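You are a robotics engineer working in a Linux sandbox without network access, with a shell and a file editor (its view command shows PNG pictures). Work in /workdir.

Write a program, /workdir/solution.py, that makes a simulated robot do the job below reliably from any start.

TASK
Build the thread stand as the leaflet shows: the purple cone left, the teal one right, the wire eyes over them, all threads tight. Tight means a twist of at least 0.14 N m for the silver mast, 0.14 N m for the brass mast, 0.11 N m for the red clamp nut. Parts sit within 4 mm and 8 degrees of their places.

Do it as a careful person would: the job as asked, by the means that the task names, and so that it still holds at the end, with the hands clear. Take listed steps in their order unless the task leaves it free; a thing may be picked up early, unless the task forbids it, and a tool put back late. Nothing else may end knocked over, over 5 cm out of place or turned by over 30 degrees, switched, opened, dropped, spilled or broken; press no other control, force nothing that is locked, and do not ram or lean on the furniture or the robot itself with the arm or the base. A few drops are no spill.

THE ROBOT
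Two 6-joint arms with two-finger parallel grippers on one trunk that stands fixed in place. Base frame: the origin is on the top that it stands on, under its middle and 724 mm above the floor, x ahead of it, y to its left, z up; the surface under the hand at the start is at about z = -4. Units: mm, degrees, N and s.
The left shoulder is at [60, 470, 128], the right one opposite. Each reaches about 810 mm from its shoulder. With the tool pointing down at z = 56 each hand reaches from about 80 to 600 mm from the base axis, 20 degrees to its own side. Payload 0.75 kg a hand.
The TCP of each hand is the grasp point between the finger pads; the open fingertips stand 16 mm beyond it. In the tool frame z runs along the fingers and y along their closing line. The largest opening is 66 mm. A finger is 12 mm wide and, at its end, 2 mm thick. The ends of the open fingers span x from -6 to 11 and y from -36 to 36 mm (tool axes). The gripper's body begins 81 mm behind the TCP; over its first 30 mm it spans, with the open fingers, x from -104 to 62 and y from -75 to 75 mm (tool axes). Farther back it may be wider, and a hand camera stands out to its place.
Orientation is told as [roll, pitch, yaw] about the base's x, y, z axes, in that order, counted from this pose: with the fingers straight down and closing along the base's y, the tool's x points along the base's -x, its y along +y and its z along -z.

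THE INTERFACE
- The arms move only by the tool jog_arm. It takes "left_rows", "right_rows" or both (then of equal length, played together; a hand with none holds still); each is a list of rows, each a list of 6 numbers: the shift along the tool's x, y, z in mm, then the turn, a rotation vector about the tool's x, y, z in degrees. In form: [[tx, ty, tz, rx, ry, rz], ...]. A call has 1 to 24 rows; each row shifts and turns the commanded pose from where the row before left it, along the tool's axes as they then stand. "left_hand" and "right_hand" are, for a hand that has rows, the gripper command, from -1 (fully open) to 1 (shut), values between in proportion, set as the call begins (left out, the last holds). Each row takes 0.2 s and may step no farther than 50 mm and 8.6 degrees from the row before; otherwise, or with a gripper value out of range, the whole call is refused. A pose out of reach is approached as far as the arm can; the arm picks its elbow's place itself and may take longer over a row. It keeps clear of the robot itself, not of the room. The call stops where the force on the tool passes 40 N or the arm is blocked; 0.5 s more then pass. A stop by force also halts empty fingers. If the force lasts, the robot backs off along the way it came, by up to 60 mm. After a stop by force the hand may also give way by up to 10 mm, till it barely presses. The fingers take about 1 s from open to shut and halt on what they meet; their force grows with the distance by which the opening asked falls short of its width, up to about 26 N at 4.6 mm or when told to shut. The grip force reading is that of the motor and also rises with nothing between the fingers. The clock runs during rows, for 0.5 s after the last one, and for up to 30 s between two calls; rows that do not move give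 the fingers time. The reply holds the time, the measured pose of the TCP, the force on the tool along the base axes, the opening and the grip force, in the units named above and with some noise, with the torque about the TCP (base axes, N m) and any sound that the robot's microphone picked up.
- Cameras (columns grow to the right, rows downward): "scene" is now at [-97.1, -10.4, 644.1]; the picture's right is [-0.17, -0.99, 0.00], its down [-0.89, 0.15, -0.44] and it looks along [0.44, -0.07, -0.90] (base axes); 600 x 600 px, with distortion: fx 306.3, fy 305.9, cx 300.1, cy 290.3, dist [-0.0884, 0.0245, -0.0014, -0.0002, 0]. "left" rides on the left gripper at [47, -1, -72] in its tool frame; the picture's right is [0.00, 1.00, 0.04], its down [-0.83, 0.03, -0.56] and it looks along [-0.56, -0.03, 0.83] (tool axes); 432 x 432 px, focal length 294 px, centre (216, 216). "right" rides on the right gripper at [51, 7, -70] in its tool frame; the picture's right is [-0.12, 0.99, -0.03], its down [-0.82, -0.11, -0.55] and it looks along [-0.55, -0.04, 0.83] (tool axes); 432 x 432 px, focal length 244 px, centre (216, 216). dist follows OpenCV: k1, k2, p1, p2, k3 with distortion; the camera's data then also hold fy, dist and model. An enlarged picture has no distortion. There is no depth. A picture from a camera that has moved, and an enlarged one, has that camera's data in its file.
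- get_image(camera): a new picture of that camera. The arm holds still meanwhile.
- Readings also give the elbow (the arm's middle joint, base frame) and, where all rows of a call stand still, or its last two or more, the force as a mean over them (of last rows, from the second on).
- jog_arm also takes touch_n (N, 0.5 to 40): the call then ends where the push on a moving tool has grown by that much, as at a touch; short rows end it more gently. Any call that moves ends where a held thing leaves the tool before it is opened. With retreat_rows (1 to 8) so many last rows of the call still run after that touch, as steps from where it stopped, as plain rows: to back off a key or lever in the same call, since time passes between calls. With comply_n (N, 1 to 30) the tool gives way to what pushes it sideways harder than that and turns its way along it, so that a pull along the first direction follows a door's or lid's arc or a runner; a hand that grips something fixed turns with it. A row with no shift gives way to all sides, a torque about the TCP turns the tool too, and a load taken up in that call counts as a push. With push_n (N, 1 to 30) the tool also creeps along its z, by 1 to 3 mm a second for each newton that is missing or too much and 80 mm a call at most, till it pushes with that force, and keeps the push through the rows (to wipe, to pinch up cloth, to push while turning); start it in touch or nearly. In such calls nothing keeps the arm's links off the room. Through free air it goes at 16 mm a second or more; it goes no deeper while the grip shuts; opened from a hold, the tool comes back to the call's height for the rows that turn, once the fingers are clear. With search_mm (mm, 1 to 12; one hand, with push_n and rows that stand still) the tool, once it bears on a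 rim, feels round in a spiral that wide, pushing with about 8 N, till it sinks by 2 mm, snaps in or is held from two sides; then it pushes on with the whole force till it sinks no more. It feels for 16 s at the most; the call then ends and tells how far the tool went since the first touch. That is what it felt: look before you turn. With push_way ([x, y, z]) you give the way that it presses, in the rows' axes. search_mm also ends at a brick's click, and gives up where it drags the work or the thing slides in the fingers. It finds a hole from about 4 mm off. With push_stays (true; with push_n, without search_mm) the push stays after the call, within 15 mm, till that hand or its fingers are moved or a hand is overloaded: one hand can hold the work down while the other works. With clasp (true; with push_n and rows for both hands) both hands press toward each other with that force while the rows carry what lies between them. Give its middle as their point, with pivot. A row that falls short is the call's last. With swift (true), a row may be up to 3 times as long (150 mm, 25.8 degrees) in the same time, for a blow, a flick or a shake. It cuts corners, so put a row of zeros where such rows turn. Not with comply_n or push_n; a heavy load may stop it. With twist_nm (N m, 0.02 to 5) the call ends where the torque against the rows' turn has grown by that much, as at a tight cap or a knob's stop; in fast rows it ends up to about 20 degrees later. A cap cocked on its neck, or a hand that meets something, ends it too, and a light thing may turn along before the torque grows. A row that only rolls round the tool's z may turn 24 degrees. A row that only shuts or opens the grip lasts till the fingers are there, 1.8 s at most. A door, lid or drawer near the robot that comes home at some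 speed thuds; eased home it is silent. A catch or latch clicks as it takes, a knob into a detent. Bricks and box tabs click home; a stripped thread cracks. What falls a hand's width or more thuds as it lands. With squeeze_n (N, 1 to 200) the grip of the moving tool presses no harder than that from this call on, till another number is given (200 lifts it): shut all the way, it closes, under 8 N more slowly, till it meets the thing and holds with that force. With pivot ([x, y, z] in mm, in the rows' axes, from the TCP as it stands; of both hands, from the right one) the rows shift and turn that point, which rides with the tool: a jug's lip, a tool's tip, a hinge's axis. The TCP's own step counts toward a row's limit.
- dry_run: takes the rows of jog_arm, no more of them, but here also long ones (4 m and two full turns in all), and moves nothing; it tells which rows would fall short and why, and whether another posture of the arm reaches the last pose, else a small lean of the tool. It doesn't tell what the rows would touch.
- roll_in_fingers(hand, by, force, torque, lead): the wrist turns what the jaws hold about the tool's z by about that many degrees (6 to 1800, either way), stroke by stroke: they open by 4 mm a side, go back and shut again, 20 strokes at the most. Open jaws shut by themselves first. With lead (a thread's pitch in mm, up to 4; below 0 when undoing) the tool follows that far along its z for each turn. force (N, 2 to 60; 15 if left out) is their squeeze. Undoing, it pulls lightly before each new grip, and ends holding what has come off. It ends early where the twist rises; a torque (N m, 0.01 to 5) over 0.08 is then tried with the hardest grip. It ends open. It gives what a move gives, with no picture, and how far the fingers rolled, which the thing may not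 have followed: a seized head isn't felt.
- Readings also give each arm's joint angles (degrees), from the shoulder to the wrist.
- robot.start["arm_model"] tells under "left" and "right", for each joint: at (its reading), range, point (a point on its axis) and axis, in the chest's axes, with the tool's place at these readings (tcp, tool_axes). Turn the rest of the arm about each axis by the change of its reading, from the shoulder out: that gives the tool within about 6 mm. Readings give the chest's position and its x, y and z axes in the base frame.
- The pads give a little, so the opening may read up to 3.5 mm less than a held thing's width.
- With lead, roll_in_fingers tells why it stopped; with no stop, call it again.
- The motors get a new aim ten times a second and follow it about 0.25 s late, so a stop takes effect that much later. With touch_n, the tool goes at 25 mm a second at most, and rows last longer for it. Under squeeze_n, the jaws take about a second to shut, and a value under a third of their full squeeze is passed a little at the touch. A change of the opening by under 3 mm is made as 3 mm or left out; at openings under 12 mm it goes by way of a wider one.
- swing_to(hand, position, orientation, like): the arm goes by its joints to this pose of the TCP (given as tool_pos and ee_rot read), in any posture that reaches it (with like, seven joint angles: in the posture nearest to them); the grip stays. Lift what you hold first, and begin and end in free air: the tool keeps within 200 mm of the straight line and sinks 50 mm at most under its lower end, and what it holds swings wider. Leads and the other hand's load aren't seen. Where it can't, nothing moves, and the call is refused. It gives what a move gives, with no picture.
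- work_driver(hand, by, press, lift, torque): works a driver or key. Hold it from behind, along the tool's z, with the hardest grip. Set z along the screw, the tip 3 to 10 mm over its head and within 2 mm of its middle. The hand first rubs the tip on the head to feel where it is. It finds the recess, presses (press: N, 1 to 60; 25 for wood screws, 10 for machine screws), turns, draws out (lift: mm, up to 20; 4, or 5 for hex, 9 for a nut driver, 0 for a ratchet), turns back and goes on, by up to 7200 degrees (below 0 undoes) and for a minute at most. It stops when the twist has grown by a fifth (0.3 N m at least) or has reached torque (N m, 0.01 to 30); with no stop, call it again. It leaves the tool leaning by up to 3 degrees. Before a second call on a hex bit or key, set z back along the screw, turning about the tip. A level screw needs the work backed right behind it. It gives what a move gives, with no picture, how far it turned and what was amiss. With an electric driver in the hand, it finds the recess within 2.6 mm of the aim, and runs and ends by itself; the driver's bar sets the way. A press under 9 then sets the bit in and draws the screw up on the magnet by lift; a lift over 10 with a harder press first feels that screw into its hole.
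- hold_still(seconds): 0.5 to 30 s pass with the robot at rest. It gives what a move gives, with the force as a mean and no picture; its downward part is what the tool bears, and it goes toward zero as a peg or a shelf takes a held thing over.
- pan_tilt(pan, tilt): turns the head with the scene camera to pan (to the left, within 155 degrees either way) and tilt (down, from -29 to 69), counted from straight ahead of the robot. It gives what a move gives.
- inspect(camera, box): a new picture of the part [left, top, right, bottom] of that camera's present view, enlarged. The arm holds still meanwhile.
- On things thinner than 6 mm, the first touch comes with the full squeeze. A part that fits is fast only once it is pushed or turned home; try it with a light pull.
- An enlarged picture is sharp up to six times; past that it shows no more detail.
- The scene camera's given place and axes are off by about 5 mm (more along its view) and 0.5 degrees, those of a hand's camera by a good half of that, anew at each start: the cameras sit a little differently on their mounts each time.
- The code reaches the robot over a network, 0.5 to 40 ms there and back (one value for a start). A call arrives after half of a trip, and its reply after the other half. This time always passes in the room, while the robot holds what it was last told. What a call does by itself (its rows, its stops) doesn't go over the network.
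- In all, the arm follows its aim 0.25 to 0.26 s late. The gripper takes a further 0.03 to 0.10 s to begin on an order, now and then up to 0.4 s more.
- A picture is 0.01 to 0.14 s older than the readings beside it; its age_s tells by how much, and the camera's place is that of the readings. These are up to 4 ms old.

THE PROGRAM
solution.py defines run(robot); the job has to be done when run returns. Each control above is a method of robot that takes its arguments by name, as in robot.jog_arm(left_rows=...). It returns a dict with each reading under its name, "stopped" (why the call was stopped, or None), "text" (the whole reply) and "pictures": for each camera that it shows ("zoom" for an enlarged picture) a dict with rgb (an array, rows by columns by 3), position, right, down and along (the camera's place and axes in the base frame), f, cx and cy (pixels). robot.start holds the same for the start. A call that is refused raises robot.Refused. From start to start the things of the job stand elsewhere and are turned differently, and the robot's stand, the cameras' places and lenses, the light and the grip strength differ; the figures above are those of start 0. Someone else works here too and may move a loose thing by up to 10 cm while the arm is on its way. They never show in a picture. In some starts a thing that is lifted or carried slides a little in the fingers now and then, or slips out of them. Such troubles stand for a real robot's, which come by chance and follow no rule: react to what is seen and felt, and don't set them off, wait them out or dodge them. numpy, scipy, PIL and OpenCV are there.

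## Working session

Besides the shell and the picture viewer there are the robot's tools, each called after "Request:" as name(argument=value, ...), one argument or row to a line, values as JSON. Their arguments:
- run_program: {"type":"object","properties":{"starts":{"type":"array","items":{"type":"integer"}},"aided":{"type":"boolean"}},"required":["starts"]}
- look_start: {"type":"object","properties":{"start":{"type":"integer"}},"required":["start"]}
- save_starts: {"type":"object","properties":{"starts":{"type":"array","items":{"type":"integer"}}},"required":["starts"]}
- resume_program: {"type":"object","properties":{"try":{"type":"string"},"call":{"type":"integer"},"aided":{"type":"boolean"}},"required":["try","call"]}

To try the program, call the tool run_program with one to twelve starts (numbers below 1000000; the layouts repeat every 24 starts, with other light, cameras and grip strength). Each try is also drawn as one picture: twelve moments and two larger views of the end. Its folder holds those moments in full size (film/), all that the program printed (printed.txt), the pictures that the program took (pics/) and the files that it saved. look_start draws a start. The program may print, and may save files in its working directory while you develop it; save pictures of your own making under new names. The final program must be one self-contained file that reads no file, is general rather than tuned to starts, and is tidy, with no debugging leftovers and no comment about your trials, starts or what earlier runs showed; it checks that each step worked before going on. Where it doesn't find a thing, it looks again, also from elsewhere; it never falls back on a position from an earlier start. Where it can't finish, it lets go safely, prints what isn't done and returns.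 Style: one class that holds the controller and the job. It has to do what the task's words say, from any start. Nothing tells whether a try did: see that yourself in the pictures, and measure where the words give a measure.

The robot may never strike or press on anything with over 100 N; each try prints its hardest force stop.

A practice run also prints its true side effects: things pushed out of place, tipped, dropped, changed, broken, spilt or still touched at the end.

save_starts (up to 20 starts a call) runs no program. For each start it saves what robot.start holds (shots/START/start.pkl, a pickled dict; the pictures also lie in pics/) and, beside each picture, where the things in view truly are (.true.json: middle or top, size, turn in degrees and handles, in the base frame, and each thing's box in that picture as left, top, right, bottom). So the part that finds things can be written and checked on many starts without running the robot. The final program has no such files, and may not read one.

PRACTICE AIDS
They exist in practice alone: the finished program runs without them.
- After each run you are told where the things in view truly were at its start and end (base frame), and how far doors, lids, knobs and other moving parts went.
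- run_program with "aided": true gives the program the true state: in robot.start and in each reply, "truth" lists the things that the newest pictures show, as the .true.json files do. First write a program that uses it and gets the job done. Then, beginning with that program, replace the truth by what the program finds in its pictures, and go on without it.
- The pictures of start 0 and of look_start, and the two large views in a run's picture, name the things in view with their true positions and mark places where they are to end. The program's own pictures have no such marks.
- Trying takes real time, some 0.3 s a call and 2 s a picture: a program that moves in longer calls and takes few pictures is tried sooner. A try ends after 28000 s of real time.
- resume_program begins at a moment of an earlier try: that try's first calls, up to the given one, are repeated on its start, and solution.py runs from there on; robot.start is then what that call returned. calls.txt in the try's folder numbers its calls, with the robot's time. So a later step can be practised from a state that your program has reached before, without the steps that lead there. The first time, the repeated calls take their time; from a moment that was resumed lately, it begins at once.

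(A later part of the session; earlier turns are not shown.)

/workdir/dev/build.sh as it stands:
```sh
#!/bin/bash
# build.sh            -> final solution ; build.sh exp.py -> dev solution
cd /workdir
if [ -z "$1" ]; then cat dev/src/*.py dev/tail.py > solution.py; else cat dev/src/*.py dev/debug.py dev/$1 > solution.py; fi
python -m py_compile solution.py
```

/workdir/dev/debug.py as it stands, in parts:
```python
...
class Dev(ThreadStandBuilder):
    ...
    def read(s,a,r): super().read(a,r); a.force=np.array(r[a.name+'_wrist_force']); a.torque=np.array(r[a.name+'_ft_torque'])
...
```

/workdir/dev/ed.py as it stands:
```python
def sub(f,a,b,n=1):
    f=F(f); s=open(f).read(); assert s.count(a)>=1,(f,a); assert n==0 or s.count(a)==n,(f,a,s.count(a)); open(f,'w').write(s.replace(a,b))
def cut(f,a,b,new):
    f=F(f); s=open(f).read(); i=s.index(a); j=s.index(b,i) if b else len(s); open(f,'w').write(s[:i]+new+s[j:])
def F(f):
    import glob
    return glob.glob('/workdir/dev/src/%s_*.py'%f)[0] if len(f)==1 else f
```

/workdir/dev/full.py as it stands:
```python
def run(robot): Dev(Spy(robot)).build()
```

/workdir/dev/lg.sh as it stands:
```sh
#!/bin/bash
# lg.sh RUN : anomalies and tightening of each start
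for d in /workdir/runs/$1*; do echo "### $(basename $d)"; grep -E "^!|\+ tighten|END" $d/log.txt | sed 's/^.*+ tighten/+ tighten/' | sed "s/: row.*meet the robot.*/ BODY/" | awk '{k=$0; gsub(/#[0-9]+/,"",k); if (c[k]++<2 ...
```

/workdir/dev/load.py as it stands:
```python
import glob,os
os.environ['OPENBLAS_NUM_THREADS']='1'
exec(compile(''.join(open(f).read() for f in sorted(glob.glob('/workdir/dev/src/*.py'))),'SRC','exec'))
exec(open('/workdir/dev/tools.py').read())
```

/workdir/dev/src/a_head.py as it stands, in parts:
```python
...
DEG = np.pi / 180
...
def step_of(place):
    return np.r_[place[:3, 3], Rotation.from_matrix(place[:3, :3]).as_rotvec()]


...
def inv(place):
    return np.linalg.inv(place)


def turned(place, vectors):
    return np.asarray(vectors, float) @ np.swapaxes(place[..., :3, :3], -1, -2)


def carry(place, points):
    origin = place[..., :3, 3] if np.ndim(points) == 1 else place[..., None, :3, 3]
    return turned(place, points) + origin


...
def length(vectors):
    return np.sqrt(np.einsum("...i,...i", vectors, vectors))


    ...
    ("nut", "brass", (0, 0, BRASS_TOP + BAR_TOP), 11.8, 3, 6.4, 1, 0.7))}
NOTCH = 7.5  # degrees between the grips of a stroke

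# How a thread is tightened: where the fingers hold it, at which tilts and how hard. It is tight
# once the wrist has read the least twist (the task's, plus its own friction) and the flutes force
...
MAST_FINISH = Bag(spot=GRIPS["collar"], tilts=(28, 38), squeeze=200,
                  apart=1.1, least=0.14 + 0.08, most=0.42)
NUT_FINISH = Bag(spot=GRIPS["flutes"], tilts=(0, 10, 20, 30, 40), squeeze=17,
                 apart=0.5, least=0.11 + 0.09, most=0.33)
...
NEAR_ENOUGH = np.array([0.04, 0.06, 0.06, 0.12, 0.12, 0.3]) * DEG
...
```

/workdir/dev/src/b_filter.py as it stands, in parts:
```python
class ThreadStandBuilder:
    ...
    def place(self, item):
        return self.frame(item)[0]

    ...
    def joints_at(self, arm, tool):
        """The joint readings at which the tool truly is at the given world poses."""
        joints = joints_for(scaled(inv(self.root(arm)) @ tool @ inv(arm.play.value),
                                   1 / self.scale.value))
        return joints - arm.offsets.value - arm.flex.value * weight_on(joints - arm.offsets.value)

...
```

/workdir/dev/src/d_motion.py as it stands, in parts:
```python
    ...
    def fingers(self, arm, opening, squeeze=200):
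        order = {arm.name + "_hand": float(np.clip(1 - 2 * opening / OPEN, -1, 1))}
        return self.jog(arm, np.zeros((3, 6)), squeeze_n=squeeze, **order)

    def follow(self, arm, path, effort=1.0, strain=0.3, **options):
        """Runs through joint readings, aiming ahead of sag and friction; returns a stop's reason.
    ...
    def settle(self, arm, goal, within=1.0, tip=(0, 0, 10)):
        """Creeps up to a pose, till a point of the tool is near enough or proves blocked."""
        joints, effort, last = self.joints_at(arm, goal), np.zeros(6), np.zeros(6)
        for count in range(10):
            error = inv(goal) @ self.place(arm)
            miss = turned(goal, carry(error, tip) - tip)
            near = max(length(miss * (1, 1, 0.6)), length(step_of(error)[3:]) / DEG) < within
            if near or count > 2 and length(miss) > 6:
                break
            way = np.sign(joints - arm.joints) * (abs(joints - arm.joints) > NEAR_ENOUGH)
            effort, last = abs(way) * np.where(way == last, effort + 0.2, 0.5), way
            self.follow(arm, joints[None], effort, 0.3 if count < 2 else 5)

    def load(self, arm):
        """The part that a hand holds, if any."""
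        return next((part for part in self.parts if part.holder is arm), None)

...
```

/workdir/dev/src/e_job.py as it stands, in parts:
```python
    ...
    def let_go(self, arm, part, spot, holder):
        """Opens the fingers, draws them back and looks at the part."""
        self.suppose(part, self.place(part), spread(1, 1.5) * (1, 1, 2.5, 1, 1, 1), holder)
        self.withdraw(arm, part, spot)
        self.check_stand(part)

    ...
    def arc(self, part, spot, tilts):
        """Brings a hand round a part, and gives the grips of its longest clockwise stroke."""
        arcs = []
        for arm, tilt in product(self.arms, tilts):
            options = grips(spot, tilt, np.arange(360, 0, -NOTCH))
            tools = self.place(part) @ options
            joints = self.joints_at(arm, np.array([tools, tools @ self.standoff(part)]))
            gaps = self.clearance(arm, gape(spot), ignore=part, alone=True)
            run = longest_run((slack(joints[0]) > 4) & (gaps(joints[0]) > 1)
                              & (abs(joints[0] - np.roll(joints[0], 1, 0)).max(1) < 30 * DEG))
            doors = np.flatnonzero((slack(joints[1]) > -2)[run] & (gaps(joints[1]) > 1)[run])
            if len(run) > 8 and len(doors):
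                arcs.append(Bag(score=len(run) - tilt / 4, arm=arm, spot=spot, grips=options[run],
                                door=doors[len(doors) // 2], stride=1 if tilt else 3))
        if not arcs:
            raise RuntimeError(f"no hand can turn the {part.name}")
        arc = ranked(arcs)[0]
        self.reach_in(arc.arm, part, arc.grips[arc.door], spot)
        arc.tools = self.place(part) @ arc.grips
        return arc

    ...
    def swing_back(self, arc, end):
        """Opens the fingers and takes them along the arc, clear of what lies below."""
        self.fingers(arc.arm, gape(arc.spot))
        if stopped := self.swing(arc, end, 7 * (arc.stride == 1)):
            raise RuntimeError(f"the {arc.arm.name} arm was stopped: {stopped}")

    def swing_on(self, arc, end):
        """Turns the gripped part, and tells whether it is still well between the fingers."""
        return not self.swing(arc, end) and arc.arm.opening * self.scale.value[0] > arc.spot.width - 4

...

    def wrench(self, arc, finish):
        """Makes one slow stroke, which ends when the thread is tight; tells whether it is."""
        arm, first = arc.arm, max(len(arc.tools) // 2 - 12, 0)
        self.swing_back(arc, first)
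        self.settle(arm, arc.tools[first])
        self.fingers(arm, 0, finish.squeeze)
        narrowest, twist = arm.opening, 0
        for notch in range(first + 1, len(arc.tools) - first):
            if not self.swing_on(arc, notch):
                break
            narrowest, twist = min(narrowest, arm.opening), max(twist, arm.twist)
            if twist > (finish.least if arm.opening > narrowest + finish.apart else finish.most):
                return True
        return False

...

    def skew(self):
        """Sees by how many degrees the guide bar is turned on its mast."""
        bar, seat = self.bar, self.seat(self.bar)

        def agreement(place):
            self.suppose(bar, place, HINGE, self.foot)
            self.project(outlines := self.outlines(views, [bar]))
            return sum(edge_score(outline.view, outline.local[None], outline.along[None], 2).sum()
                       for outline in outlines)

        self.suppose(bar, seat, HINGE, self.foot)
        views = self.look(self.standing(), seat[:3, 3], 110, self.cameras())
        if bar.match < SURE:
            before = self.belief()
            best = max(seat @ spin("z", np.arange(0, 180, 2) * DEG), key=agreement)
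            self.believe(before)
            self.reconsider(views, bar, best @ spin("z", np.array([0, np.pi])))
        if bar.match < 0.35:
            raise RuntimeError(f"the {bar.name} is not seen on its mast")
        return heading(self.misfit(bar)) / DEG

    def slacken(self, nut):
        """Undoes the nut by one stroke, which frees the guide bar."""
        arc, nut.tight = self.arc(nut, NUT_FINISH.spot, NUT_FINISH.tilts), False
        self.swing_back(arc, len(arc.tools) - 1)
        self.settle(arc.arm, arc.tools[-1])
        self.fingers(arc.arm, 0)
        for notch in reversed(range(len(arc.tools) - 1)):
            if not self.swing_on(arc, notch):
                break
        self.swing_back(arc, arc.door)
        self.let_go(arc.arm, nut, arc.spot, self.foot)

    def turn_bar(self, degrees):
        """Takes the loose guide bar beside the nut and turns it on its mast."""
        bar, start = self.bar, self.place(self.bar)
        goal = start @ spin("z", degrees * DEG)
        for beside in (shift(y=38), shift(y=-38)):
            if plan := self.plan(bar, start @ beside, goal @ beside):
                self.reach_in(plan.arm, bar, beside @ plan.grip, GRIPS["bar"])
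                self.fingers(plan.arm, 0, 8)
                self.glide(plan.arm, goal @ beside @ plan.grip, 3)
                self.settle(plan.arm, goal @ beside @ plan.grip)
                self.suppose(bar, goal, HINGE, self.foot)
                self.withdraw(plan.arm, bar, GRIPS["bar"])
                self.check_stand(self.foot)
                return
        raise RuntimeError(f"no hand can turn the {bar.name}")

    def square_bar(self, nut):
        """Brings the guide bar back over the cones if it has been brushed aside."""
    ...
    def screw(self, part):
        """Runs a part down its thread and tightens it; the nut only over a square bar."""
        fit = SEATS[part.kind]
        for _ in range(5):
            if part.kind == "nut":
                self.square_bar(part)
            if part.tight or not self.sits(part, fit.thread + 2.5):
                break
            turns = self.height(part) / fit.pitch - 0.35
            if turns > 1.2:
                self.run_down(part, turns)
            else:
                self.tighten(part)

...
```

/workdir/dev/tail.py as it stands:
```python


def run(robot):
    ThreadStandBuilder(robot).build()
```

```bash
cd /workdir && python - <<'E'
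exec(open('dev/ed.py').read())
cut('d','''        """Creeps up to a pose''','''    def load(''','''        """Creeps up to a pose, till a point of the tool is near enough or proves blocked."""
        joints, effort, last, nearest = self.joints_at(arm, goal), 0, 0, np.inf
        for count in range(16):
            error = inv(goal) @ self.place(arm)
            miss = max(length(turned(goal, carry(error, tip) - tip) * (1, 1, 0.6)),
                       length(step_of(error)[3:]) / DEG)
            nearest = min(nearest, miss)
            if miss < within + 0.13 * max(count - 5, 0) or count > 4 and nearest > 4:
                break
            way = np.sign(joints - arm.joints) * (abs(joints - arm.joints) > NEAR_ENOUGH)
            effort, last = abs(way) * np.where(way == last, effort + 0.2, 0.5).clip(max=2.3), way
            self.follow(arm, joints[None], effort, 0.3 if count < 2 else 5)

''')
cut('e','''    def wrench(''','''    def skew(''','''    def wrench(self, arc, finish, notches):
        """Makes one slow stroke, which ends when the thread is tight; tells whether it is."""
        arm = arc.arm
        self.fingers(arm, 0, finish.squeeze)
        narrowest, twist = arm.opening, 0
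        for notch in notches:
            if not self.swing_on(arc, notch):
                break
            narrowest, twist = min(narrowest, arm.opening), max(twist, arm.twist)
            if twist > (finish.least if arm.opening > narrowest + finish.apart else finish.most):
                return True
        return False

    def tighten(self, part):
        """Turns a part by its flutes till it is tight; the nut only while the bar is square."""
        finish = NUT_FINISH if part.kind == "nut" else MAST_FINISH
        arc = self.arc(part, finish.spot, finish.tilts)
        first = max(len(arc.tools) // 2 - 12, 0)
        for _ in range(5):
            self.swing_back(arc, first)
            self.settle(arc.arm, arc.tools[first])
            if part.kind == "nut" and abs(self.skew()) > 3.5:
                break
            if self.wrench(arc, finish, range(first + 1, len(arc.tools) - first)):
                part.tight = True
                break
        self.swing_back(arc, arc.door)
        self.let_go(arc.arm, part, arc.spot, self.foot)

''')
cut('e','''    def slacken(''','''    def turn_bar(''','''    def slacken(self, nut):
        """Undoes the nut by a short stroke, which frees the guide bar."""
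        arc, nut.tight = self.arc(nut, NUT_FINISH.spot, NUT_FINISH.tilts), False
        self.swing_back(arc, SHORT_STROKE)
        self.settle(arc.arm, arc.tools[SHORT_STROKE])
        self.fingers(arc.arm, 0)
        for notch in reversed(range(SHORT_STROKE)):
            if not self.swing_on(arc, notch):
                break
        self.swing_back(arc, arc.door)
        self.let_go(arc.arm, nut, arc.spot, self.foot)

''')
sub('e','if len(run) > 8 and','if len(run) > SHORT_STROKE and')
sub('a','''NOTCH = 7.5  # degrees between the grips of a stroke
''','''NOTCH = 7.5  # degrees between the grips of a stroke
SHORT_STROKE = 8  # notches
''')
sub('e','''        for _ in range(5):
            if part.kind == "nut":
                self.square_bar(part)''','''        for _ in range(7):
            if part.kind == "nut":
                self.square_bar(part)''')
E
dev/build.sh full.py
```

```text
(no output)
```

Request:
run_program(
  starts=[60,65,66,68,69,70,71,84],
)

```text
start 60: the program ran to its end; ended at 1450 s after 1271 calls; force stops 0; side effects: none; picture: runs/032_start60/film.png
truly, at the start (base frame, mm): thread guide bar middle [131.0, -90.0, 11.0], turned 107.0 degrees; wooden spindle middle [91.0, 132.0, 67.0], turned 71.0 degrees; cone saucer middle [125.0, 257.0, 12.0], turned -48.0 degrees; purple serger cone middle [264.0, 281.0, 58.0], turned -17.0 degrees; wooden spindle middle [154.0, -217.0, 67.0], turned 38.0 degrees; cone saucer middle [208.0, -352.0, 12.0], turned 137.0 degrees; teal serger cone middle [283.0, -226.0, 58.0], turned 94.0 degrees; silver mast middle [279.0, 120.0, 66.0], turned 46.0 degrees; brass mast middle [342.0, -171.0, 66.0], turned -146.0 degrees; red clamp nut middle [209.0, -172.0,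 15.0], turned 159.0 degrees; thread stand foot middle [255.0, -19.0, 23.0], turned -80.0 degrees; thread stand parts board middle [209.0, -27.0, 10.0], turned -80.0 degrees; leaflet middle [530.0, -347.0, 126.0], turned -80.0 degrees; orange t-shirt middle [350.0, -678.0, 20.0], its own corners (two of the hem, then the upper outer ends) [[369.0, -683.0, -5.0], [325.0, -631.0, -5.0], [297.0, -600.0, -1.0], [428.0, -738.0, -5.0]], the middle of its top edge [329.0, -566.0, -5.0], 24% lying open; cream pillowcase middle [766.0, -317.0, 157.0], its own corners [[618.0, -158.0, 154.0], [619.0, -165.0, 156.0], [617.0, -164.0, 157.0], [625.0, -158.0, 158.0]], 28% lying open; iron heat dial middle [701.0, 68.0, 228.0], turned to 0.0 degrees (shut 0.0, open 270.0)
truly, at the end (base frame, mm): thread guide bar middle [265.0, -16.0, 232.0], turned -81.0 degrees; cone saucer middle [219.0, 34.0, 48.0], turned -25.0 degrees; purple serger cone middle [220.0, 36.0, 97.0], turned -61.0 degrees; cone saucer middle [240.0, -82.0, 48.0], turned 78.0 degrees; teal serger cone middle [239.0, -80.0, 97.0], turned 139.0 degrees; silver mast middle [293.0, -12.0, 81.0], turned 26.0 degrees; brass mast middle [293.0, -12.0, 188.0], turned -154.0 degrees; red clamp nut middle [293.0, -12.0, 247.0], turned 139.0 degrees; leaflet middle [530.0, -347.0, 126.0], turned -80.0 degrees; orange t-shirt middle [350.0, -678.0, 20.0], its own corners (two of the hem, then the upper outer ends) [[369.0, -683.0, -5.0], [325.0, -631.0, -5.0], [297.0, -600.0, -1.0], [428.0, -738.0, -5.0]], the middle of its top edge [329.0, -566.0, -5.0], 24% lying open; thread stand foot middle [256.0, -19.0, 23.0], turned -80.0 degrees
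truly, parts that move: iron heat dial turns from 0 (shut) to 270 (open) degrees: 0 at the start, 0 to 0 on the way, 0 at the end

start 65: the program ran to its end; ended at 1601 s after 1433 calls; force stops 0; side effects: none; picture: runs/032_start65/film.png
truly, at the start (base frame, mm): thread guide bar middle [141.0, -49.0, 11.0], turned 99.0 degrees; wooden spindle middle [92.0, 136.0, 67.0], turned 135.0 degrees; cone saucer middle [263.0, 277.0, 12.0], turned -134.0 degrees; purple serger cone middle [197.0, 261.0, 58.0], turned -97.0 degrees; wooden spindle middle [175.0, -209.0, 67.0], turned 40.0 degrees; cone saucer middle [290.0, -370.0, 0.0], turned 61.0 degrees; teal serger cone middle [295.0, -197.0, 58.0], turned 10.0 degrees; silver mast middle [269.0, 159.0, 65.0], turned 83.0 degrees; brass mast middle [336.0, -173.0, 66.0], turned -2.0 degrees; red clamp nut middle [142.0, -188.0, 15.0], turned -171.0 degrees; leaflet middle [551.0, -323.0, 126.0], turned -76.0 degrees; thread stand foot middle [265.0, -4.0, 23.0], turned -76.0 degrees; thread stand parts board middle [220.0, -15.0, 9.0], turned -76.0 degrees; iron middle [701.0, 121.0, 228.0], turned -76.0 degrees; cream pillowcase middle [793.0, -273.0, 156.0], its own corners [[635.0, -122.0, 154.0], [637.0, -129.0, 155.0], [635.0, -128.0, 157.0], [642.0, -122.0, 158.0]], 28% lying open; ironing board middle [774.0, -179.0, -288.0], turned -76.0 degrees
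truly, at the end (base frame, mm): thread guide bar middle [273.0, -1.0, 232.0], turned -77.0 degrees; cone saucer middle [225.0, 48.0, 48.0], turned -103.0 degrees; purple serger cone middle [224.0, 48.0, 97.0], turned -116.0 degrees; wooden spindle middle [254.0, -67.0, 83.0], turned 86.0 degrees; cone saucer middle [255.0, -67.0, 48.0], turned 54.0 degrees; teal serger cone middle [254.0, -66.0, 97.0], turned 63.0 degrees; silver mast middle [301.0, 5.0, 81.0], turned 61.0 degrees; brass mast middle [301.0, 5.0, 189.0], turned -111.0 degrees; red clamp nut middle [301.0, 5.0, 247.0], turned 95.0 degrees; leaflet middle [551.0, -323.0, 126.0], turned -76.0 degrees; orange t-shirt middle [398.0, -658.0, 19.0], its own corners (two of the hem, then the upper outer ends) [[417.0, -661.0, -5.0], [370.0, -612.0, -5.0], [341.0, -582.0, -1.0], [479.0, -712.0, -6.0]], the middle of its top edge [370.0, -546.0, -5.0], 24% lying open
truly, parts that move: iron heat dial turns from 0 (shut) to 270 (open) degrees: 0 at the start, 0 to 0 on the way, 0 at the end

start 66: the program ran to its end; ended at 1584 s after 1311 calls; force stops 0; side effects: none; picture: runs/032_start66/film.png
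truly, at the start (base frame, mm): thread guide bar middle [126.0, 27.0, 11.0], turned -85.0 degrees; wooden spindle middle [123.0, 131.0, 63.0], turned 36.0 degrees; cone saucer middle [145.0, 274.0, 12.0], turned 160.0 degrees; purple serger cone middle [263.0, 345.0, 43.0], turned -92.0 degrees; wooden spindle middle [170.0, -173.0, 63.0], turned 101.0 degrees; cone saucer middle [221.0, -263.0, 12.0], turned -31.0 degrees; teal serger cone middle [270.0, -145.0, 54.0], turned -151.0 degrees; silver mast middle [333.0, -149.0, 62.0], turned 179.0 degrees; brass mast middle [300.0, 150.0, 63.0], turned 40.0 degrees; red clamp nut middle [277.0, -312.0, 3.0], turned 86.0 degrees; thread stand foot middle [271.0, 11.0, 22.0], turned -82.0 degrees; thread stand parts board middle [228.0, 4.0, 9.0], turned -82.0 degrees; leaflet middle [533.0, -353.0, 127.0], turned -81.0 degrees; iron heat dial middle [722.0, 83.0, 230.0], turned to 0.0 degrees (shut 0.0, open 270.0); iron middle [720.0, 97.0, 227.0], turned -82.0 degrees
truly, at the end (base frame, mm): thread guide bar middle [288.0, 14.0, 218.0], turned -87.0 degrees; cone saucer middle [250.0, 66.0, 45.0], turned 153.0 degrees; purple serger cone middle [251.0, 65.0, 91.0], turned -148.0 degrees; wooden spindle middle [259.0, -44.0, 78.0], turned 122.0 degrees; cone saucer middle [259.0, -44.0, 45.0], turned -107.0 degrees; teal serger cone middle [259.0, -44.0, 91.0], turned -120.0 degrees; silver mast middle [314.0, 15.0, 77.0], turned -77.0 degrees; brass mast middle [314.0, 15.0, 178.0], turned 159.0 degrees; red clamp nut middle [314.0, 15.0, 233.0], turned -45.0 degrees; leaflet middle [533.0, -353.0, 127.0], turned -81.0 degrees; orange t-shirt middle [347.0, -651.0, 20.0], its own corners (two of the hem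, then the upper outer ends) [[366.0, -656.0, -5.0], [324.0, -604.0, -4.0], [297.0, -571.0, 0.0], [423.0, -713.0, -5.0]], the middle of its top edge [330.0, -538.0, -4.0], 24% lying open
truly, parts that move: iron heat dial turns from 0 (shut) to 270 (open) degrees: 0 at the start, 0 to 0 on the way, 0 at the end

start 68: the program ran to its end; ended at 1496 s after 1294 calls; force stops 0; side effects: none; picture: runs/032_start68/film.png
truly, at the start (base frame, mm): thread guide bar middle [155.0, -39.0, 11.0], turned -82.0 degrees; wooden spindle middle [138.0, 135.0, 66.0], turned 30.0 degrees; cone saucer middle [104.0, 262.0, 12.0], turned -131.0 degrees; purple serger cone middle [309.0, -318.0, 56.0], turned 75.0 degrees; wooden spindle middle [175.0, -212.0, 66.0], turned 27.0 degrees; cone saucer middle [207.0, -266.0, 12.0], turned -93.0 degrees; teal serger cone middle [243.0, 180.0, 56.0], turned -112.0 degrees; silver mast middle [313.0, 119.0, 64.0], turned 149.0 degrees; brass mast middle [350.0, -152.0, 65.0], turned 177.0 degrees; red clamp nut middle [173.0, 102.0, 14.0], turned -176.0 degrees; thread stand foot middle [289.0, -25.0, 22.0], turned -84.0 degrees; thread stand parts board middle [243.0, -29.0, 9.0], turned -84.0 degrees; leaflet middle [542.0, -392.0, 126.0], turned -84.0 degrees; iron heat dial middle [740.0, 28.0, 233.0], turned to 0.0 degrees (shut 0.0, open 270.0); iron middle [738.0, 43.0, 230.0], turned -84.0 degrees
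truly, at the end (base frame, mm): thread guide bar middle [297.0, -24.0, 228.0], turned -85.0 degrees; cone saucer middle [256.0, 31.0, 47.0], turned -140.0 degrees; purple serger cone middle [256.0, 29.0, 95.0], turned 73.0 degrees; cone saucer middle [268.0, -85.0, 47.0], turned -117.0 degrees; teal serger cone middle [270.0, -85.0, 95.0], turned -108.0 degrees; silver mast middle [325.0, -21.0, 80.0], turned -116.0 degrees; brass mast middle [325.0, -21.0, 186.0], turned -83.0 degrees; red clamp nut middle [325.0, -21.0, 243.0], turned 130.0 degrees; leaflet middle [542.0, -392.0, 126.0], turned -84.0 degrees; orange t-shirt middle [336.0, -689.0, 19.0], its own corners (two of the hem, then the upper outer ends) [[354.0, -695.0, -6.0], [314.0, -641.0, -5.0], [289.0, -607.0, -1.0], [409.0, -755.0, -6.0]], the middle of its top edge [323.0, -575.0, -5.0], 24% lying open; thread stand foot middle [289.0, -24.0, 22.0], turned -84.0 degrees; thread stand parts board middle [243.0, -29.0, 9.0], turned -84.0 degrees
truly, parts that move: iron heat dial turns from 0 (shut) to 270 (open) degrees: 0 at the start, 0 to 0 on the way, 0 at the end

start 69: the program did not end by itself; ended at 44 s after 36 calls; force stops 0; side effects: none; picture: runs/032_start69/film.png
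truly, at the start (base frame, mm): thread guide bar middle [132.0, -27.0, 11.0], turned 86.0 degrees; wooden spindle middle [138.0, 128.0, 64.0], turned 61.0 degrees; cone saucer middle [284.0, 287.0, 7.0], turned 24.0 degrees; purple serger cone middle [225.0, 181.0, 55.0], turned 50.0 degrees; wooden spindle middle [130.0, -213.0, 64.0], turned 166.0 degrees; cone saucer middle [177.0, -352.0, 12.0], turned 43.0 degrees; teal serger cone middle [263.0, -282.0, 55.0], turned -127.0 degrees; silver mast middle [301.0, -198.0, 63.0], turned 107.0 degrees; brass mast middle [308.0, 105.0, 64.0], turned -47.0 degrees; red clamp nut middle [251.0, -336.0, 14.0], turned 0.0 degrees; leaflet middle [457.0, -410.0, 127.0], turned -91.0 degrees; thread stand foot middle [264.0, -46.0, 22.0], turned -91.0 degrees; thread stand parts board middle [219.0, -45.0, 9.0], turned -91.0 degrees; ironing board middle [712.0, -346.0, -287.0], turned -91.0 degrees; cream pillowcase middle [706.0, -441.0, 157.0], its own corners [[593.0, -255.0, 154.0], [593.0, -262.0, 156.0], [591.0, -261.0, 158.0], [600.0, -257.0, 158.0]], 28% lying open; iron heat dial middle [719.0, -52.0, 236.0], turned to 0.0 degrees (shut 0.0, open 270.0)
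truly, at the end (base frame, mm): thread guide bar middle [132.0, -27.0, 11.0], turned 86.0 degrees; wooden spindle middle [138.0, 128.0, 64.0], turned 61.0 degrees; cone saucer middle [284.0, 287.0, 7.0], turned 24.0 degrees; purple serger cone middle [225.0, 181.0, 55.0], turned 50.0 degrees; wooden spindle middle [130.0, -213.0, 64.0], turned 166.0 degrees; cone saucer middle [177.0, -352.0, 12.0], turned 43.0 degrees; teal serger cone middle [263.0, -282.0, 55.0], turned -127.0 degrees; silver mast middle [301.0, -198.0, 63.0], turned 107.0 degrees; brass mast middle [308.0, 105.0, 64.0], turned -47.0 degrees; red clamp nut middle [251.0, -336.0, 14.0], turned 0.0 degrees; leaflet middle [457.0, -410.0, 127.0], turned -91.0 degrees; orange t-shirt middle [225.0, -711.0, 20.0], its own corners (two of the hem, then the upper outer ends) [[243.0, -719.0, -5.0], [210.0, -660.0, -5.0], [189.0, -623.0, -1.0], [289.0, -785.0, -5.0]], the middle of its top edge [227.0, -596.0, -5.0], 24% lying open; thread stand foot middle [264.0, -46.0, 22.0], turned -91.0 degrees; thread stand parts board middle [219.0, -45.0, 9.0], turned -91.0 degrees
truly, parts that move: iron heat dial turns from 0 (shut) to 270 (open) degrees: 0 at the start, 0 to 0 on the way, 0 at the end

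start 70: the program ran to its end; ended at 1714 s after 1461 calls; force stops 0; side effects: none; picture: runs/032_start70/film.png
truly, at the start (base frame, mm): thread guide bar middle [147.0, -23.0, 16.0], turned 90.0 degrees; wooden spindle middle [117.0, 132.0, 72.0], turned -95.0 degrees; cone saucer middle [154.0, 180.0, 17.0], turned 36.0 degrees; purple serger cone middle [312.0, 269.0, 62.0], turned 43.0 degrees; wooden spindle middle [168.0, -220.0, 72.0], turned 109.0 degrees; cone saucer middle [227.0, -396.0, 5.0], turned -96.0 degrees; teal serger cone middle [355.0, -332.0, 62.0], turned 77.0 degrees; silver mast middle [296.0, 138.0, 70.0], turned 115.0 degrees; brass mast middle [331.0, -151.0, 71.0], turned 30.0 degrees; red clamp nut middle [219.0, -153.0, 20.0], turned 1.0 degrees; leaflet middle [530.0, -340.0, 131.0], turned -81.0 degrees; orange t-shirt middle [347.0, -687.0, 24.0], its own corners (two of the hem, then the upper outer ends) [[366.0, -693.0, 0.0], [324.0, -640.0, 0.0], [297.0, -607.0, 4.0], [423.0, -750.0, -1.0]], the middle of its top edge [330.0, -574.0, 0.0], 24% lying open
truly, at the end (base frame, mm): thread guide bar middle [285.0, -23.0, 237.0], turned -82.0 degrees; cone saucer middle [241.0, 31.0, 53.0], turned 0.0 degrees; purple serger cone middle [241.0, 30.0, 102.0], turned -3.0 degrees; cone saucer middle [258.0, -87.0, 53.0], turned -173.0 degrees; teal serger cone middle [257.0, -88.0, 102.0], turned 149.0 degrees; silver mast middle [313.0, -19.0, 86.0], turned -141.0 degrees; brass mast middle [313.0, -19.0, 194.0], turned 154.0 degrees; red clamp nut middle [313.0, -19.0, 253.0], turned 120.0 degrees; leaflet middle [530.0, -340.0, 131.0], turned -81.0 degrees; orange t-shirt middle [347.0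, -687.0, 24.0], its own corners (two of the hem, then the upper outer ends) [[366.0, -693.0, 0.0], [324.0, -640.0, 0.0], [297.0, -607.0, 4.0], [423.0, -750.0, -1.0]], the middle of its top edge [330.0, -574.0, 0.0], 24% lying open; thread stand foot middle [276.0, -25.0, 28.0], turned -82.0 degrees; thread stand parts board middle [230.0, -32.0, 14.0], turned -82.0 degrees
truly, parts that move: iron heat dial turns from 0 (shut) to 270 (open) degrees: 0 at the start, 0 to 0 on the way, 0 at the end

start 71: the program ran to its end; ended at 1527 s after 1344 calls; force stops 0; side effects: none; picture: runs/032_start71/film.png
truly, at the start (base frame, mm): thread guide bar middle [115.0, -16.0, 15.0], turned -93.0 degrees; wooden spindle middle [109.0, 149.0, 71.0], turned -30.0 degrees; cone saucer middle [309.0, 302.0, 16.0], turned -167.0 degrees; purple serger cone middle [142.0, 269.0, 61.0], turned 132.0 degrees; wooden spindle middle [123.0, -204.0, 71.0], turned -161.0 degrees; cone saucer middle [169.0, -358.0, 13.0], turned 150.0 degrees; teal serger cone middle [276.0, -335.0, 61.0], turned -81.0 degrees; silver mast middle [289.0, 151.0, 69.0], turned 97.0 degrees; brass mast middle [316.0, -172.0, 70.0], turned 160.0 degrees; red clamp nut middle [191.0, -221.0, 19.0], turned -145.0 degrees; leaflet middle [476.0, -417.0, 130.0], turned -87.0 degrees; thread stand foot middle [251.0, -22.0, 27.0], turned -88.0 degrees; thread stand parts board middle [204.0, -24.0, 13.0], turned -88.0 degrees; iron heat dial middle [704.0, 2.0, 230.0], turned to 0.0 degrees (shut 0.0, open 270.0); iron middle [703.0, 15.0, 227.0], turned -88.0 degrees; cream pillowcase middle [715.0, -389.0, 160.0], its own corners [[590.0, -211.0, 158.0], [591.0, -217.0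, 159.0], [589.0, -216.0, 161.0], [597.0, -212.0, 162.0]], 28% lying open
truly, at the end (base frame, mm): thread guide bar middle [259.0, -21.0, 235.0], turned -88.0 degrees; cone saucer middle [221.0, 36.0, 52.0], turned -133.0 degrees; purple serger cone middle [221.0, 36.0, 101.0], turned 124.0 degrees; cone saucer middle [227.0, -81.0, 52.0], turned -18.0 degrees; teal serger cone middle [228.0, -82.0, 101.0], turned -21.0 degrees; silver mast middle [288.0, -21.0, 85.0], turned -88.0 degrees; brass mast middle [288.0, -21.0, 192.0], turned -2.0 degrees; red clamp nut middle [288.0, -21.0, 251.0], turned 147.0 degrees; leaflet middle [476.0, -417.0, 130.0], turned -87.0 degrees; orange t-shirt middle [252.0, -688.0, 23.0], its own corners (two of the hem, then the upper outer ends) [[270.0, -696.0, -1.0], [234.0, -638.0, -1.0], [211.0, -603.0, 3.0], [321.0, -758.0, -2.0]], the middle of its top edge [247.0, -574.0, -1.0], 24% lying open; thread stand foot middle [251.0, -22.0, 27.0], turned -88.0 degrees; thread stand parts board middle [204.0, -24.0, 13.0], turned -88.0 degrees
truly, parts that move: iron heat dial turns from 0 (shut) to 270 (open) degrees: 0 at the start, 0 to 0 on the way, 0 at the end

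start 84: the program ran to its end; ended at 1507 s after 1350 calls; force stops 0; side effects: none; picture: runs/032_start84/film.png
truly, at the start (base frame, mm): thread guide bar middle [131.0, -90.0, 11.0], turned 107.0 degrees; wooden spindle middle [91.0, 132.0, 67.0], turned 71.0 degrees; cone saucer middle [125.0, 257.0, 12.0], turned -48.0 degrees; purple serger cone middle [264.0, 281.0, 58.0], turned -17.0 degrees; wooden spindle middle [154.0, -217.0, 67.0], turned 38.0 degrees; cone saucer middle [208.0, -352.0, 12.0], turned 137.0 degrees; teal serger cone middle [283.0, -226.0, 58.0], turned 94.0 degrees; silver mast middle [279.0, 120.0, 66.0], turned 46.0 degrees; brass mast middle [342.0, -171.0, 66.0], turned -146.0 degrees; red clamp nut middle [209.0, -172.0, 15.0], turned 159.0 degrees; leaflet middle [530.0, -347.0, 126.0], turned -80.0 degrees; orange t-shirt middle [350.0, -678.0, 20.0], its own corners (two of the hem, then the upper outer ends) [[369.0, -683.0, -5.0], [325.0, -631.0, -5.0], [297.0, -600.0, -1.0], [428.0, -738.0, -5.0]], the middle of its top edge [329.0, -566.0, -5.0], 24% lying open; cream pillowcase middle [766.0, -317.0, 157.0], its own corners [[618.0, -158.0, 154.0], [619.0, -165.0, 156.0], [617.0, -164.0, 157.0], [625.0, -158.0, 158.0]], 28% lying open; ironing board middle [753.0, -223.0, -288.0], turned -80.0 degrees
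truly, at the end (base frame, mm): thread guide bar middle [264.0, -15.0, 232.0], turned -85.0 degrees; cone saucer middle [220.0, 35.0, 48.0], turned -27.0 degrees; purple serger cone middle [220.0, 35.0, 97.0], turned -63.0 degrees; cone saucer middle [239.0, -82.0, 48.0], turned 80.0 degrees; teal serger cone middle [238.0, -80.0, 97.0], turned 140.0 degrees; silver mast middle [292.0, -12.0, 81.0], turned 53.0 degrees; brass mast middle [292.0, -12.0, 188.0], turned -167.0 degrees; red clamp nut middle [292.0, -12.0, 247.0], turned 138.0 degrees; leaflet middle [530.0, -347.0, 126.0], turned -80.0 degrees; orange t-shirt middle [350.0, -678.0, 20.0], its own corners (two of the hem, then the upper outer ends) [[369.0, -683.0, -5.0], [325.0, -631.0, -5.0], [297.0, -600.0, -1.0], [428.0, -738.0, -5.0]], the middle of its top edge [329.0, -566.0, -5.0], 24% lying open; thread stand foot middle [256.0, -19.0, 23.0], turned -80.0 degrees
truly, parts that move: iron heat dial turns from 0 (shut) to 270 (open) degrees: 0 at the start, 0 to 0 on the way, 0 at the end
```

```bash
cd /workdir && ls runs/032_start69; cat runs/032_start69/printed.txt | tail; tail -5 runs/032_start69/calls.txt | cut -c1-200; tail -8 runs/032_start69/log.txt | cut -c1-200; free -m; dev/lg.sh 032 150 12
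```

```text
calls.txt
film
film.png
find_0020.jpg
find_0021.jpg
find_0023.jpg
find_0024.jpg
find_0025.jpg
find_0026.jpg
find_0029.jpg
find_0032.jpg
find_0033.jpg
log.txt
pics
printed.txt
solution.py
32 40.8 s inspect
33 42.2 s inspect
34 44.2 s inspect
35 44.3 s inspect
36 44.4 s inspect
   #21 find brass mast scene True 91% [ 87. 153.  59.] lean 0 
   #23 find spindle scene True 92% [-86. 171.  60.] lean 0 
   #24 find spindle scene True 91% [ -86. -171.   60.] lean 0 
   #25 find purple cone scene True 98% [  0. 227.  50.] lean 0 
   #26 find teal cone scene True 92% [  49. -238.   51.] lean 0 
   #29 find saucer scene True 82% [ -35. -310.    7.] lean 0 
   #32 find saucer scene True 81% [ 58. 336.   2.] lean 13 
   #33 find clamp nut scene True 85% [  40. -293.    9.] lean 0 
               total        used        free      shared  buff/cache   available
Mem:            3984         374        3575          13         284        3609
Swap:              0           0           0
### 032_start60
+ tighten silver mast True n 27 w [22.1 22.1 22.1 22.1 22.9] T [13 23 25 34 43] median 2
+ tighten brass mast True n 34 w [22.3 22.3 22.3 23.  23.8] T [17 20 24 29 25] median 7
!  #781 track teal cone 71->88% [-0.7 -0.3  0.6 -1.8  2.6 -0.4]
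+ tighten clamp nut True n 30 w [23.9 23.9 23.9 24.1 24.7] T [ 9 15 16 28 27] median 7
== END [] t=1446
### 032_start65
!  #85 find saucer scene True 73% [108. 265.   7.] lean 1 was [ -23. -336.   10.]
+ tighten silver mast True n 30 w [22.1 22.1 22.4 23.2 23.8] T [17 25 41 36 27] median 3
+ tighten brass mast True n 36 w [22.4 22.4 22.7 23.5 23.8] T [12 18 41 31 22] median 3
+ tighten clamp nut True n 16 w [24.  24.  24.  24.  24.6] T [ 2  7 20 26 23] median 4
== END [] t=1597
### 032_start66
+ tighten silver mast True n 42 w [20.9 20.9 21.2 22.  22.3] T [13 21 34 23 23] median 0
!  #295 track brass mast 38->87% [ -0.    0.1 -20.4   0.1   0.    1.2]
+ tighten brass mast True n 36 w [21.1 21.1 21.4 22.1 22.5] T [17 19 33 27 16] median 2
!  #912 track clamp nut 25->82% [ 2.6 -3.4 -5.3  0.1 -0.8 -1.5]
!  #1244 skew -4.5 40%
!  #1251 weak foot 58%
+ tighten clamp nut False n 28 w [22.7 22.5 22.3 20.9 20. ] T [21 23 14  5  4] median 10
+ tighten clamp nut True n 2 w [23.4 24.1] T [29 23] median 25
== END [] t=1580
### 032_start68
+ tighten silver mast True n 33 w [21.8 21.8 21.8 21.8 21.8] T [ 2  2  7 21 43] median 0
+ tighten brass mast True n 27 w [21.8 21.8 21.8 21.8 22.2] T [ 7 14 22 27 46] median 6
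+ tighten clamp nut True n 30 w [24.1 23.7 23.7 24.1 24.4] T [ 8 17 19 23 28] median 8
== END [] t=1492
### 032_start69
### 032_start70
+ tighten silver mast True n 31 w [22.4 22.4 22.4 23.1 23.8] T [11 19 28 31 25] median 2
+ tighten brass mast True n 32 w [24.1 23.8 23.4 22.4 22.8] T [26 13  1  1 44] median 3
!  #890 track purple cone 83->87% [-0.  -0.  -0.  -0.  -0.1  2. ]
+ tighten clamp nut True n 47 w [24.5 24.1 24.1 24.1 24.8] T [-11   8  25  31  25] median 6
== END [] t=1710
### 032_start71
+ tighten silver mast True n 31 w [22.  22.  22.  22.6 23.2] T [10 22 26 37 30] median 3
+ tighten brass mast True n 36 w [23.9 23.6 22.9 22.3 22.3] T [15  6 -5  1 45] median 1
+ tighten clamp nut True n 33 w [25.7 24.8 24.2 23.9 24.2] T [11  2  1 21 34] median 7
== END [] t=1523
### 032_start84
+ tighten silver mast True n 18 w [22.1 22.1 22.2 22.7 23.4] T [ 3 12 17 35 32] median 4
+ tighten brass mast True n 42 w [22.2 22.2 22.2 23.  23.7] T [17 17 20 29 24] median 4
+ tighten clamp nut True n 42 w [24.  24.2 24.2 24.2 25. ] T [23 20 27 30 26] median 7
!  #1333 skew -5.7 75%
!  #1350 skew -5.7 75%
== END [] t=1503
```

```bash
cd /workdir && ls -la --time-style=full-iso runs/032_start69 runs/032_start69/pics | cut -c24-120 | awk 'NR<19 || NR>80'; cat dev/t9.py; dmesg 2>/dev/null | tail -5
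```

```text
nt   4096 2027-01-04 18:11:23.558819804 +0000 .
nt   4096 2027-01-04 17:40:35.094752244 +0000 ..
nt    636 1970-01-01 00:00:00.000000000 +0000 calls.txt
nt   4096 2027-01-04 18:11:23.530819803 +0000 film
nt 954685 1970-01-01 00:00:00.000000000 +0000 film.png
nt  37967 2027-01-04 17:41:07.631088257 +0000 find_0020.jpg
nt  33374 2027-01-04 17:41:11.162695277 +0000 find_0021.jpg
nt  36142 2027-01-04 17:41:16.326625439 +0000 find_0023.jpg
nt  33924 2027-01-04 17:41:19.614875093 +0000 find_0024.jpg
nt  33499 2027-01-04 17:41:22.865939489 +0000 find_0025.jpg
nt  38789 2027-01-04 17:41:25.190204980 +0000 find_0026.jpg
nt  35481 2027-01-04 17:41:38.402437713 +0000 find_0029.jpg
nt  35481 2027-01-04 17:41:53.085792908 +0000 find_0032.jpg
nt  39344 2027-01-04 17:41:58.521937724 +0000 find_0033.jpg
nt    564 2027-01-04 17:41:58.394755288 +0000 log.txt
nt   4096 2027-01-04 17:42:07.941503922 +0000 pics
t 465862 1970-01-01 00:00:00.000000000 +0000 033_zoom.png
t    196 1970-01-01 00:00:00.000000000 +0000 034_zoom.json
t 458768 1970-01-01 00:00:00.000000000 +0000 034_zoom.png
t    196 1970-01-01 00:00:00.000000000 +0000 035_zoom.json
t 458533 1970-01-01 00:00:00.000000000 +0000 035_zoom.png
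t    197 1970-01-01 00:00:00.000000000 +0000 036_zoom.json
t 465605 1970-01-01 00:00:00.000000000 +0000 036_zoom.png
t    197 1970-01-01 00:00:00.000000000 +0000 037_zoom.json
t 478253 1970-01-01 00:00:00.000000000 +0000 037_zoom.png
t    196 1970-01-01 00:00:00.000000000 +0000 039_zoom.json
t 457739 1970-01-01 00:00:00.000000000 +0000 039_zoom.png
t    196 1970-01-01 00:00:00.000000000 +0000 040_zoom.json
t 458074 1970-01-01 00:00:00.000000000 +0000 040_zoom.png
t    197 1970-01-01 00:00:00.000000000 +0000 041_zoom.json
t 457535 1970-01-01 00:00:00.000000000 +0000 041_zoom.png
exec(open('/workdir/dev/load.py').read())
def ld(run,n):
    fs=sorted(glob.glob('/workdir/runs/%s/ck_*.pkl'%run),key=lambda f:int(f[:-4].split('_')[-1])); f=[f for f in fs if int(f[:-4].split('_')[-1])<=n][-1]
    B=ThreadStandBuilder.__new__(ThreadStandBuilder); B.__dict__=pickle.load(open(f,'rb')); return B
import json
class Replay:
    def __init__(s,run):
        d='/workdir/runs/'+run; fs=sorted(glob.glob(d+'/pics/*.json'),key=lambda f:int(os.path.basename(f).split('_')[0])); fs=[f for f in fs if 'true' not in f][3:]
        s.f=dict(zip([int(l.split()[0]) for l in open(d+'/calls.txt') if l.split()[3] in('inspect','get_image')],fs))
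    def pic(s):
        f=s.f[s.n]; p=json.load(open(f)); p['rgb']=np.array(Image.open(f[:-4]+'png').convert('RGB')); return p
    def get_image(s,camera): return {'pictures':{camera:s.pic()}}
def rv(B,run,*pairs):
    B.robot=Replay(run); out=[]
    for n,c in pairs:
        B.robot.n=n; out.append(B.view({'s':B.head,'l':B.arms[0].camera,'r':B.arms[1].camera}[c]))
    return out
def show(B,vs,size=400): return np.hstack([overlay(B,v,size) for v in vs])
```

```bash
cd /workdir && for s in 66 84; do echo "### $s"; awk '/== clamp nut/{f=1} f' runs/032_start$s/log.txt | awk '/== screw/{f=1} f' | grep -v " look \|reconsider" | cut -c1-700 | head -30; done
```

```text
### 66
== screw #957 t=1082 cpu=381
+ #960 skew -0.1 83%
+ run_down 6.96
  settle [6.6 4.6 3.2 2.5 2.3 2.2 1.8 2.5 1.7]
+ arc clamp nut left tilt 20 deg 157.5
 w24.5 T8 F8, w22.9 T6 F9, w24.5 T5 F10, w22.9 T6 F9, w24.5 T3 F8, w22.9 T4 F9, w24.5 T5 F9, w23.0 T9 F8, w24.5 T7 F8,  settle [4.1 2.4 2.2 4.2 6.2 2.7 6.7 2.5 3.2 3.2]
 w23.2 T5 F7, w24.5 T7 F9,  settle [8.7 5.2 3.9 4.5 4.6 3.6 2.9 2.5 4.8 4.5 5.6 6.7 4.5 2.5]
 w22.9 T9 F12, w24.5 T9 F9, w22.9 T6 F8,  settle [7.  9.3 6.  5.9 2.7 2.2 2.2 3.6 3.6 6.5 2.5]
 w23.6 T3 F6, w24.3 T3 F7,
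+ #1146 STAND clamp nut at [0.1 0.  0.8] tilt [-0.8  0.3] foot [47.5  1.4  0.3] 72%
+ #1149 skew -0.2 84%
== tighten #1149 t=1429 cpu=386
  settle [6.8 3.4 2.7 1.8 1.8 1.8 1.5 1.5 1.6 1.7]
+ arc clamp nut left tilt 10 deg 150.0
+ #1182 skew -0.2 86%
 w23.9 T12 F9, w23.9 T4 F9, w23.9 T13 F8, w23.9 T5 F10, w23.9 T7 F9, w23.9 T8 F9, w23.9 T10 F8, w23.9 T11 F9, w23.9 T13 F9, w23.9 T5 F7, w23.9 T6 F8, w23.9 T2 F9, w23.9 T10 F10, w23.9 T6 F5, w23.9 T7 F10, w23.9 T5 F10, w23.9 T17 F10, w24.1 T19 F11, w24.1 T18 F10, w23.9 T12 F10,  settle [5.2 4.2 4.4 4.6 3.3 2.5 2.5 2.  1.9 2.4 3.  4.7 2. ]
+ #1220 skew -0.2 86%
!  #1244 skew -4.5 40%

!  #1251 weak foot 58%
+ #1254 STAND clamp nut at [0. 0. 1.] tilt [-1.   0.3] foot [54.3  0.8 -4.3] 73%
+ tighten clamp nut False n 28 w [22.7 22.5 22.3 20.9 20. ] T [21 23 14  5  4] median 10
+ #1257 skew -0.9 77%
== tighten #1257 t=1537 cpu=396
+ arc clamp nut left tilt 20 deg 157.5
+ #1278 skew -0.5 85%
 w23.4 T28 F13, w24.1 T22 F12,
+ #1291 STAND clamp nut at [0.  0.1 0.6] tilt [-0.9  0.4] foot [54.4  0.9 -4.3] 75%
+ tighten clamp nut True n 2 w [23.4 24.1] T [29 23] median 25
+ #1294 skew -0.7 84%
### 84
== screw #1024 t=1076 cpu=396
+ #1027 skew -0.3 85%
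+ run_down 5.68
+ arc clamp nut right tilt 20 deg 150.0
 w25.9 T9 F7, w24.8 T9 F7, w24.2 T7 F9, w24.2 T7 F8,  settle [3.6 4.8 4.9 2.8 2.5 2.6 2.5 2.6 3.6 2.6]
 w24.2 T9 F5, w24.2 T14 F8,  settle [4.2 4.3 4.  4.  5.9 5.8 6.7 6.5 3.9 2.7]
 w24.2 T6 F10, w24.2 T6 F7,  settle [6.6 3.4 2.8 2.5 3.5 3.6 2.8 3.4 2.2 4.  3.4]
 w24.3 T11 F11, w24.3 T11 F11, w24.2 T9 F8, w24.2 T1 F10,  settle [8.3 9.7 9.4 3.4 3.5 3.  2.1 2.6 2.6 2.6 4.  5.  4.3 4.6 4.1]
 w24.2 T4 F10, w24.3 T-2 F6,
+ #1218 STAND clamp nut at [-0.1  0.1  1.2] tilt [-0.6 -0.1] foot [45.9 -0.1 -0.1] 77%
+ #1221 skew -1.3 82%
== tighten #1221 t=1387 cpu=401
+ arc clamp nut right tilt 20 deg 142.5
+ #1247 skew -1.3 85%
+ #1280 skew -1.3 84%
 w24.0 T8 F12, w24.0 T7 F12, w24.0 T4 F12, w23.8 T7 F11, w23.8 T10 F12, w24.0 T7 F12, w24.0 T5 F8, w23.8 T3 F11, w24.0 T9 F14, w24.0 T4 F9, w24.0 T2 F10, w24.0 T6 F9, w24.0 T5 F10, w24.0 T5 F9, w24.0 T7 F9, w24.0 T10 F10, w24.0 T6 F9, w24.0 T11 F8, w24.0 T23 F9,  settle [3.6 3.4 3.7 3.7 2.6 2.6 2.6 2.6 2.6 2.9 2.7]
+ #1315 skew -0.2 84%
 w24.2 T20 F10, w24.2 T26 F10, w24.2 T29 F9, w25.0 T25 F8,
+ #1330 STAND clamp nut at [0.  0.  0.4] tilt [-0.8 -0.4] foot [45.9 -0.2  0. ] 79%
+ tighten clamp nut True n 42 w [24.  24.2 24.2 24.2 25. ] T [23 20 27 30 26] median 7
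!  #1333 skew -5.7 75%
+ #1341 STAND purple cone at [ 1.1  0.2 -0. ] tilt [-0.1 -0. ] foot [45.9  0.  -0. ] 92%
+ #1347 STAND teal cone at [-0.   1.4  0. ] tilt [ 0.5 -0.2] foot [45.9 -0.1 -0. ] 89%
!  #1350 skew -5.7 75%
== END [] t=1503
```

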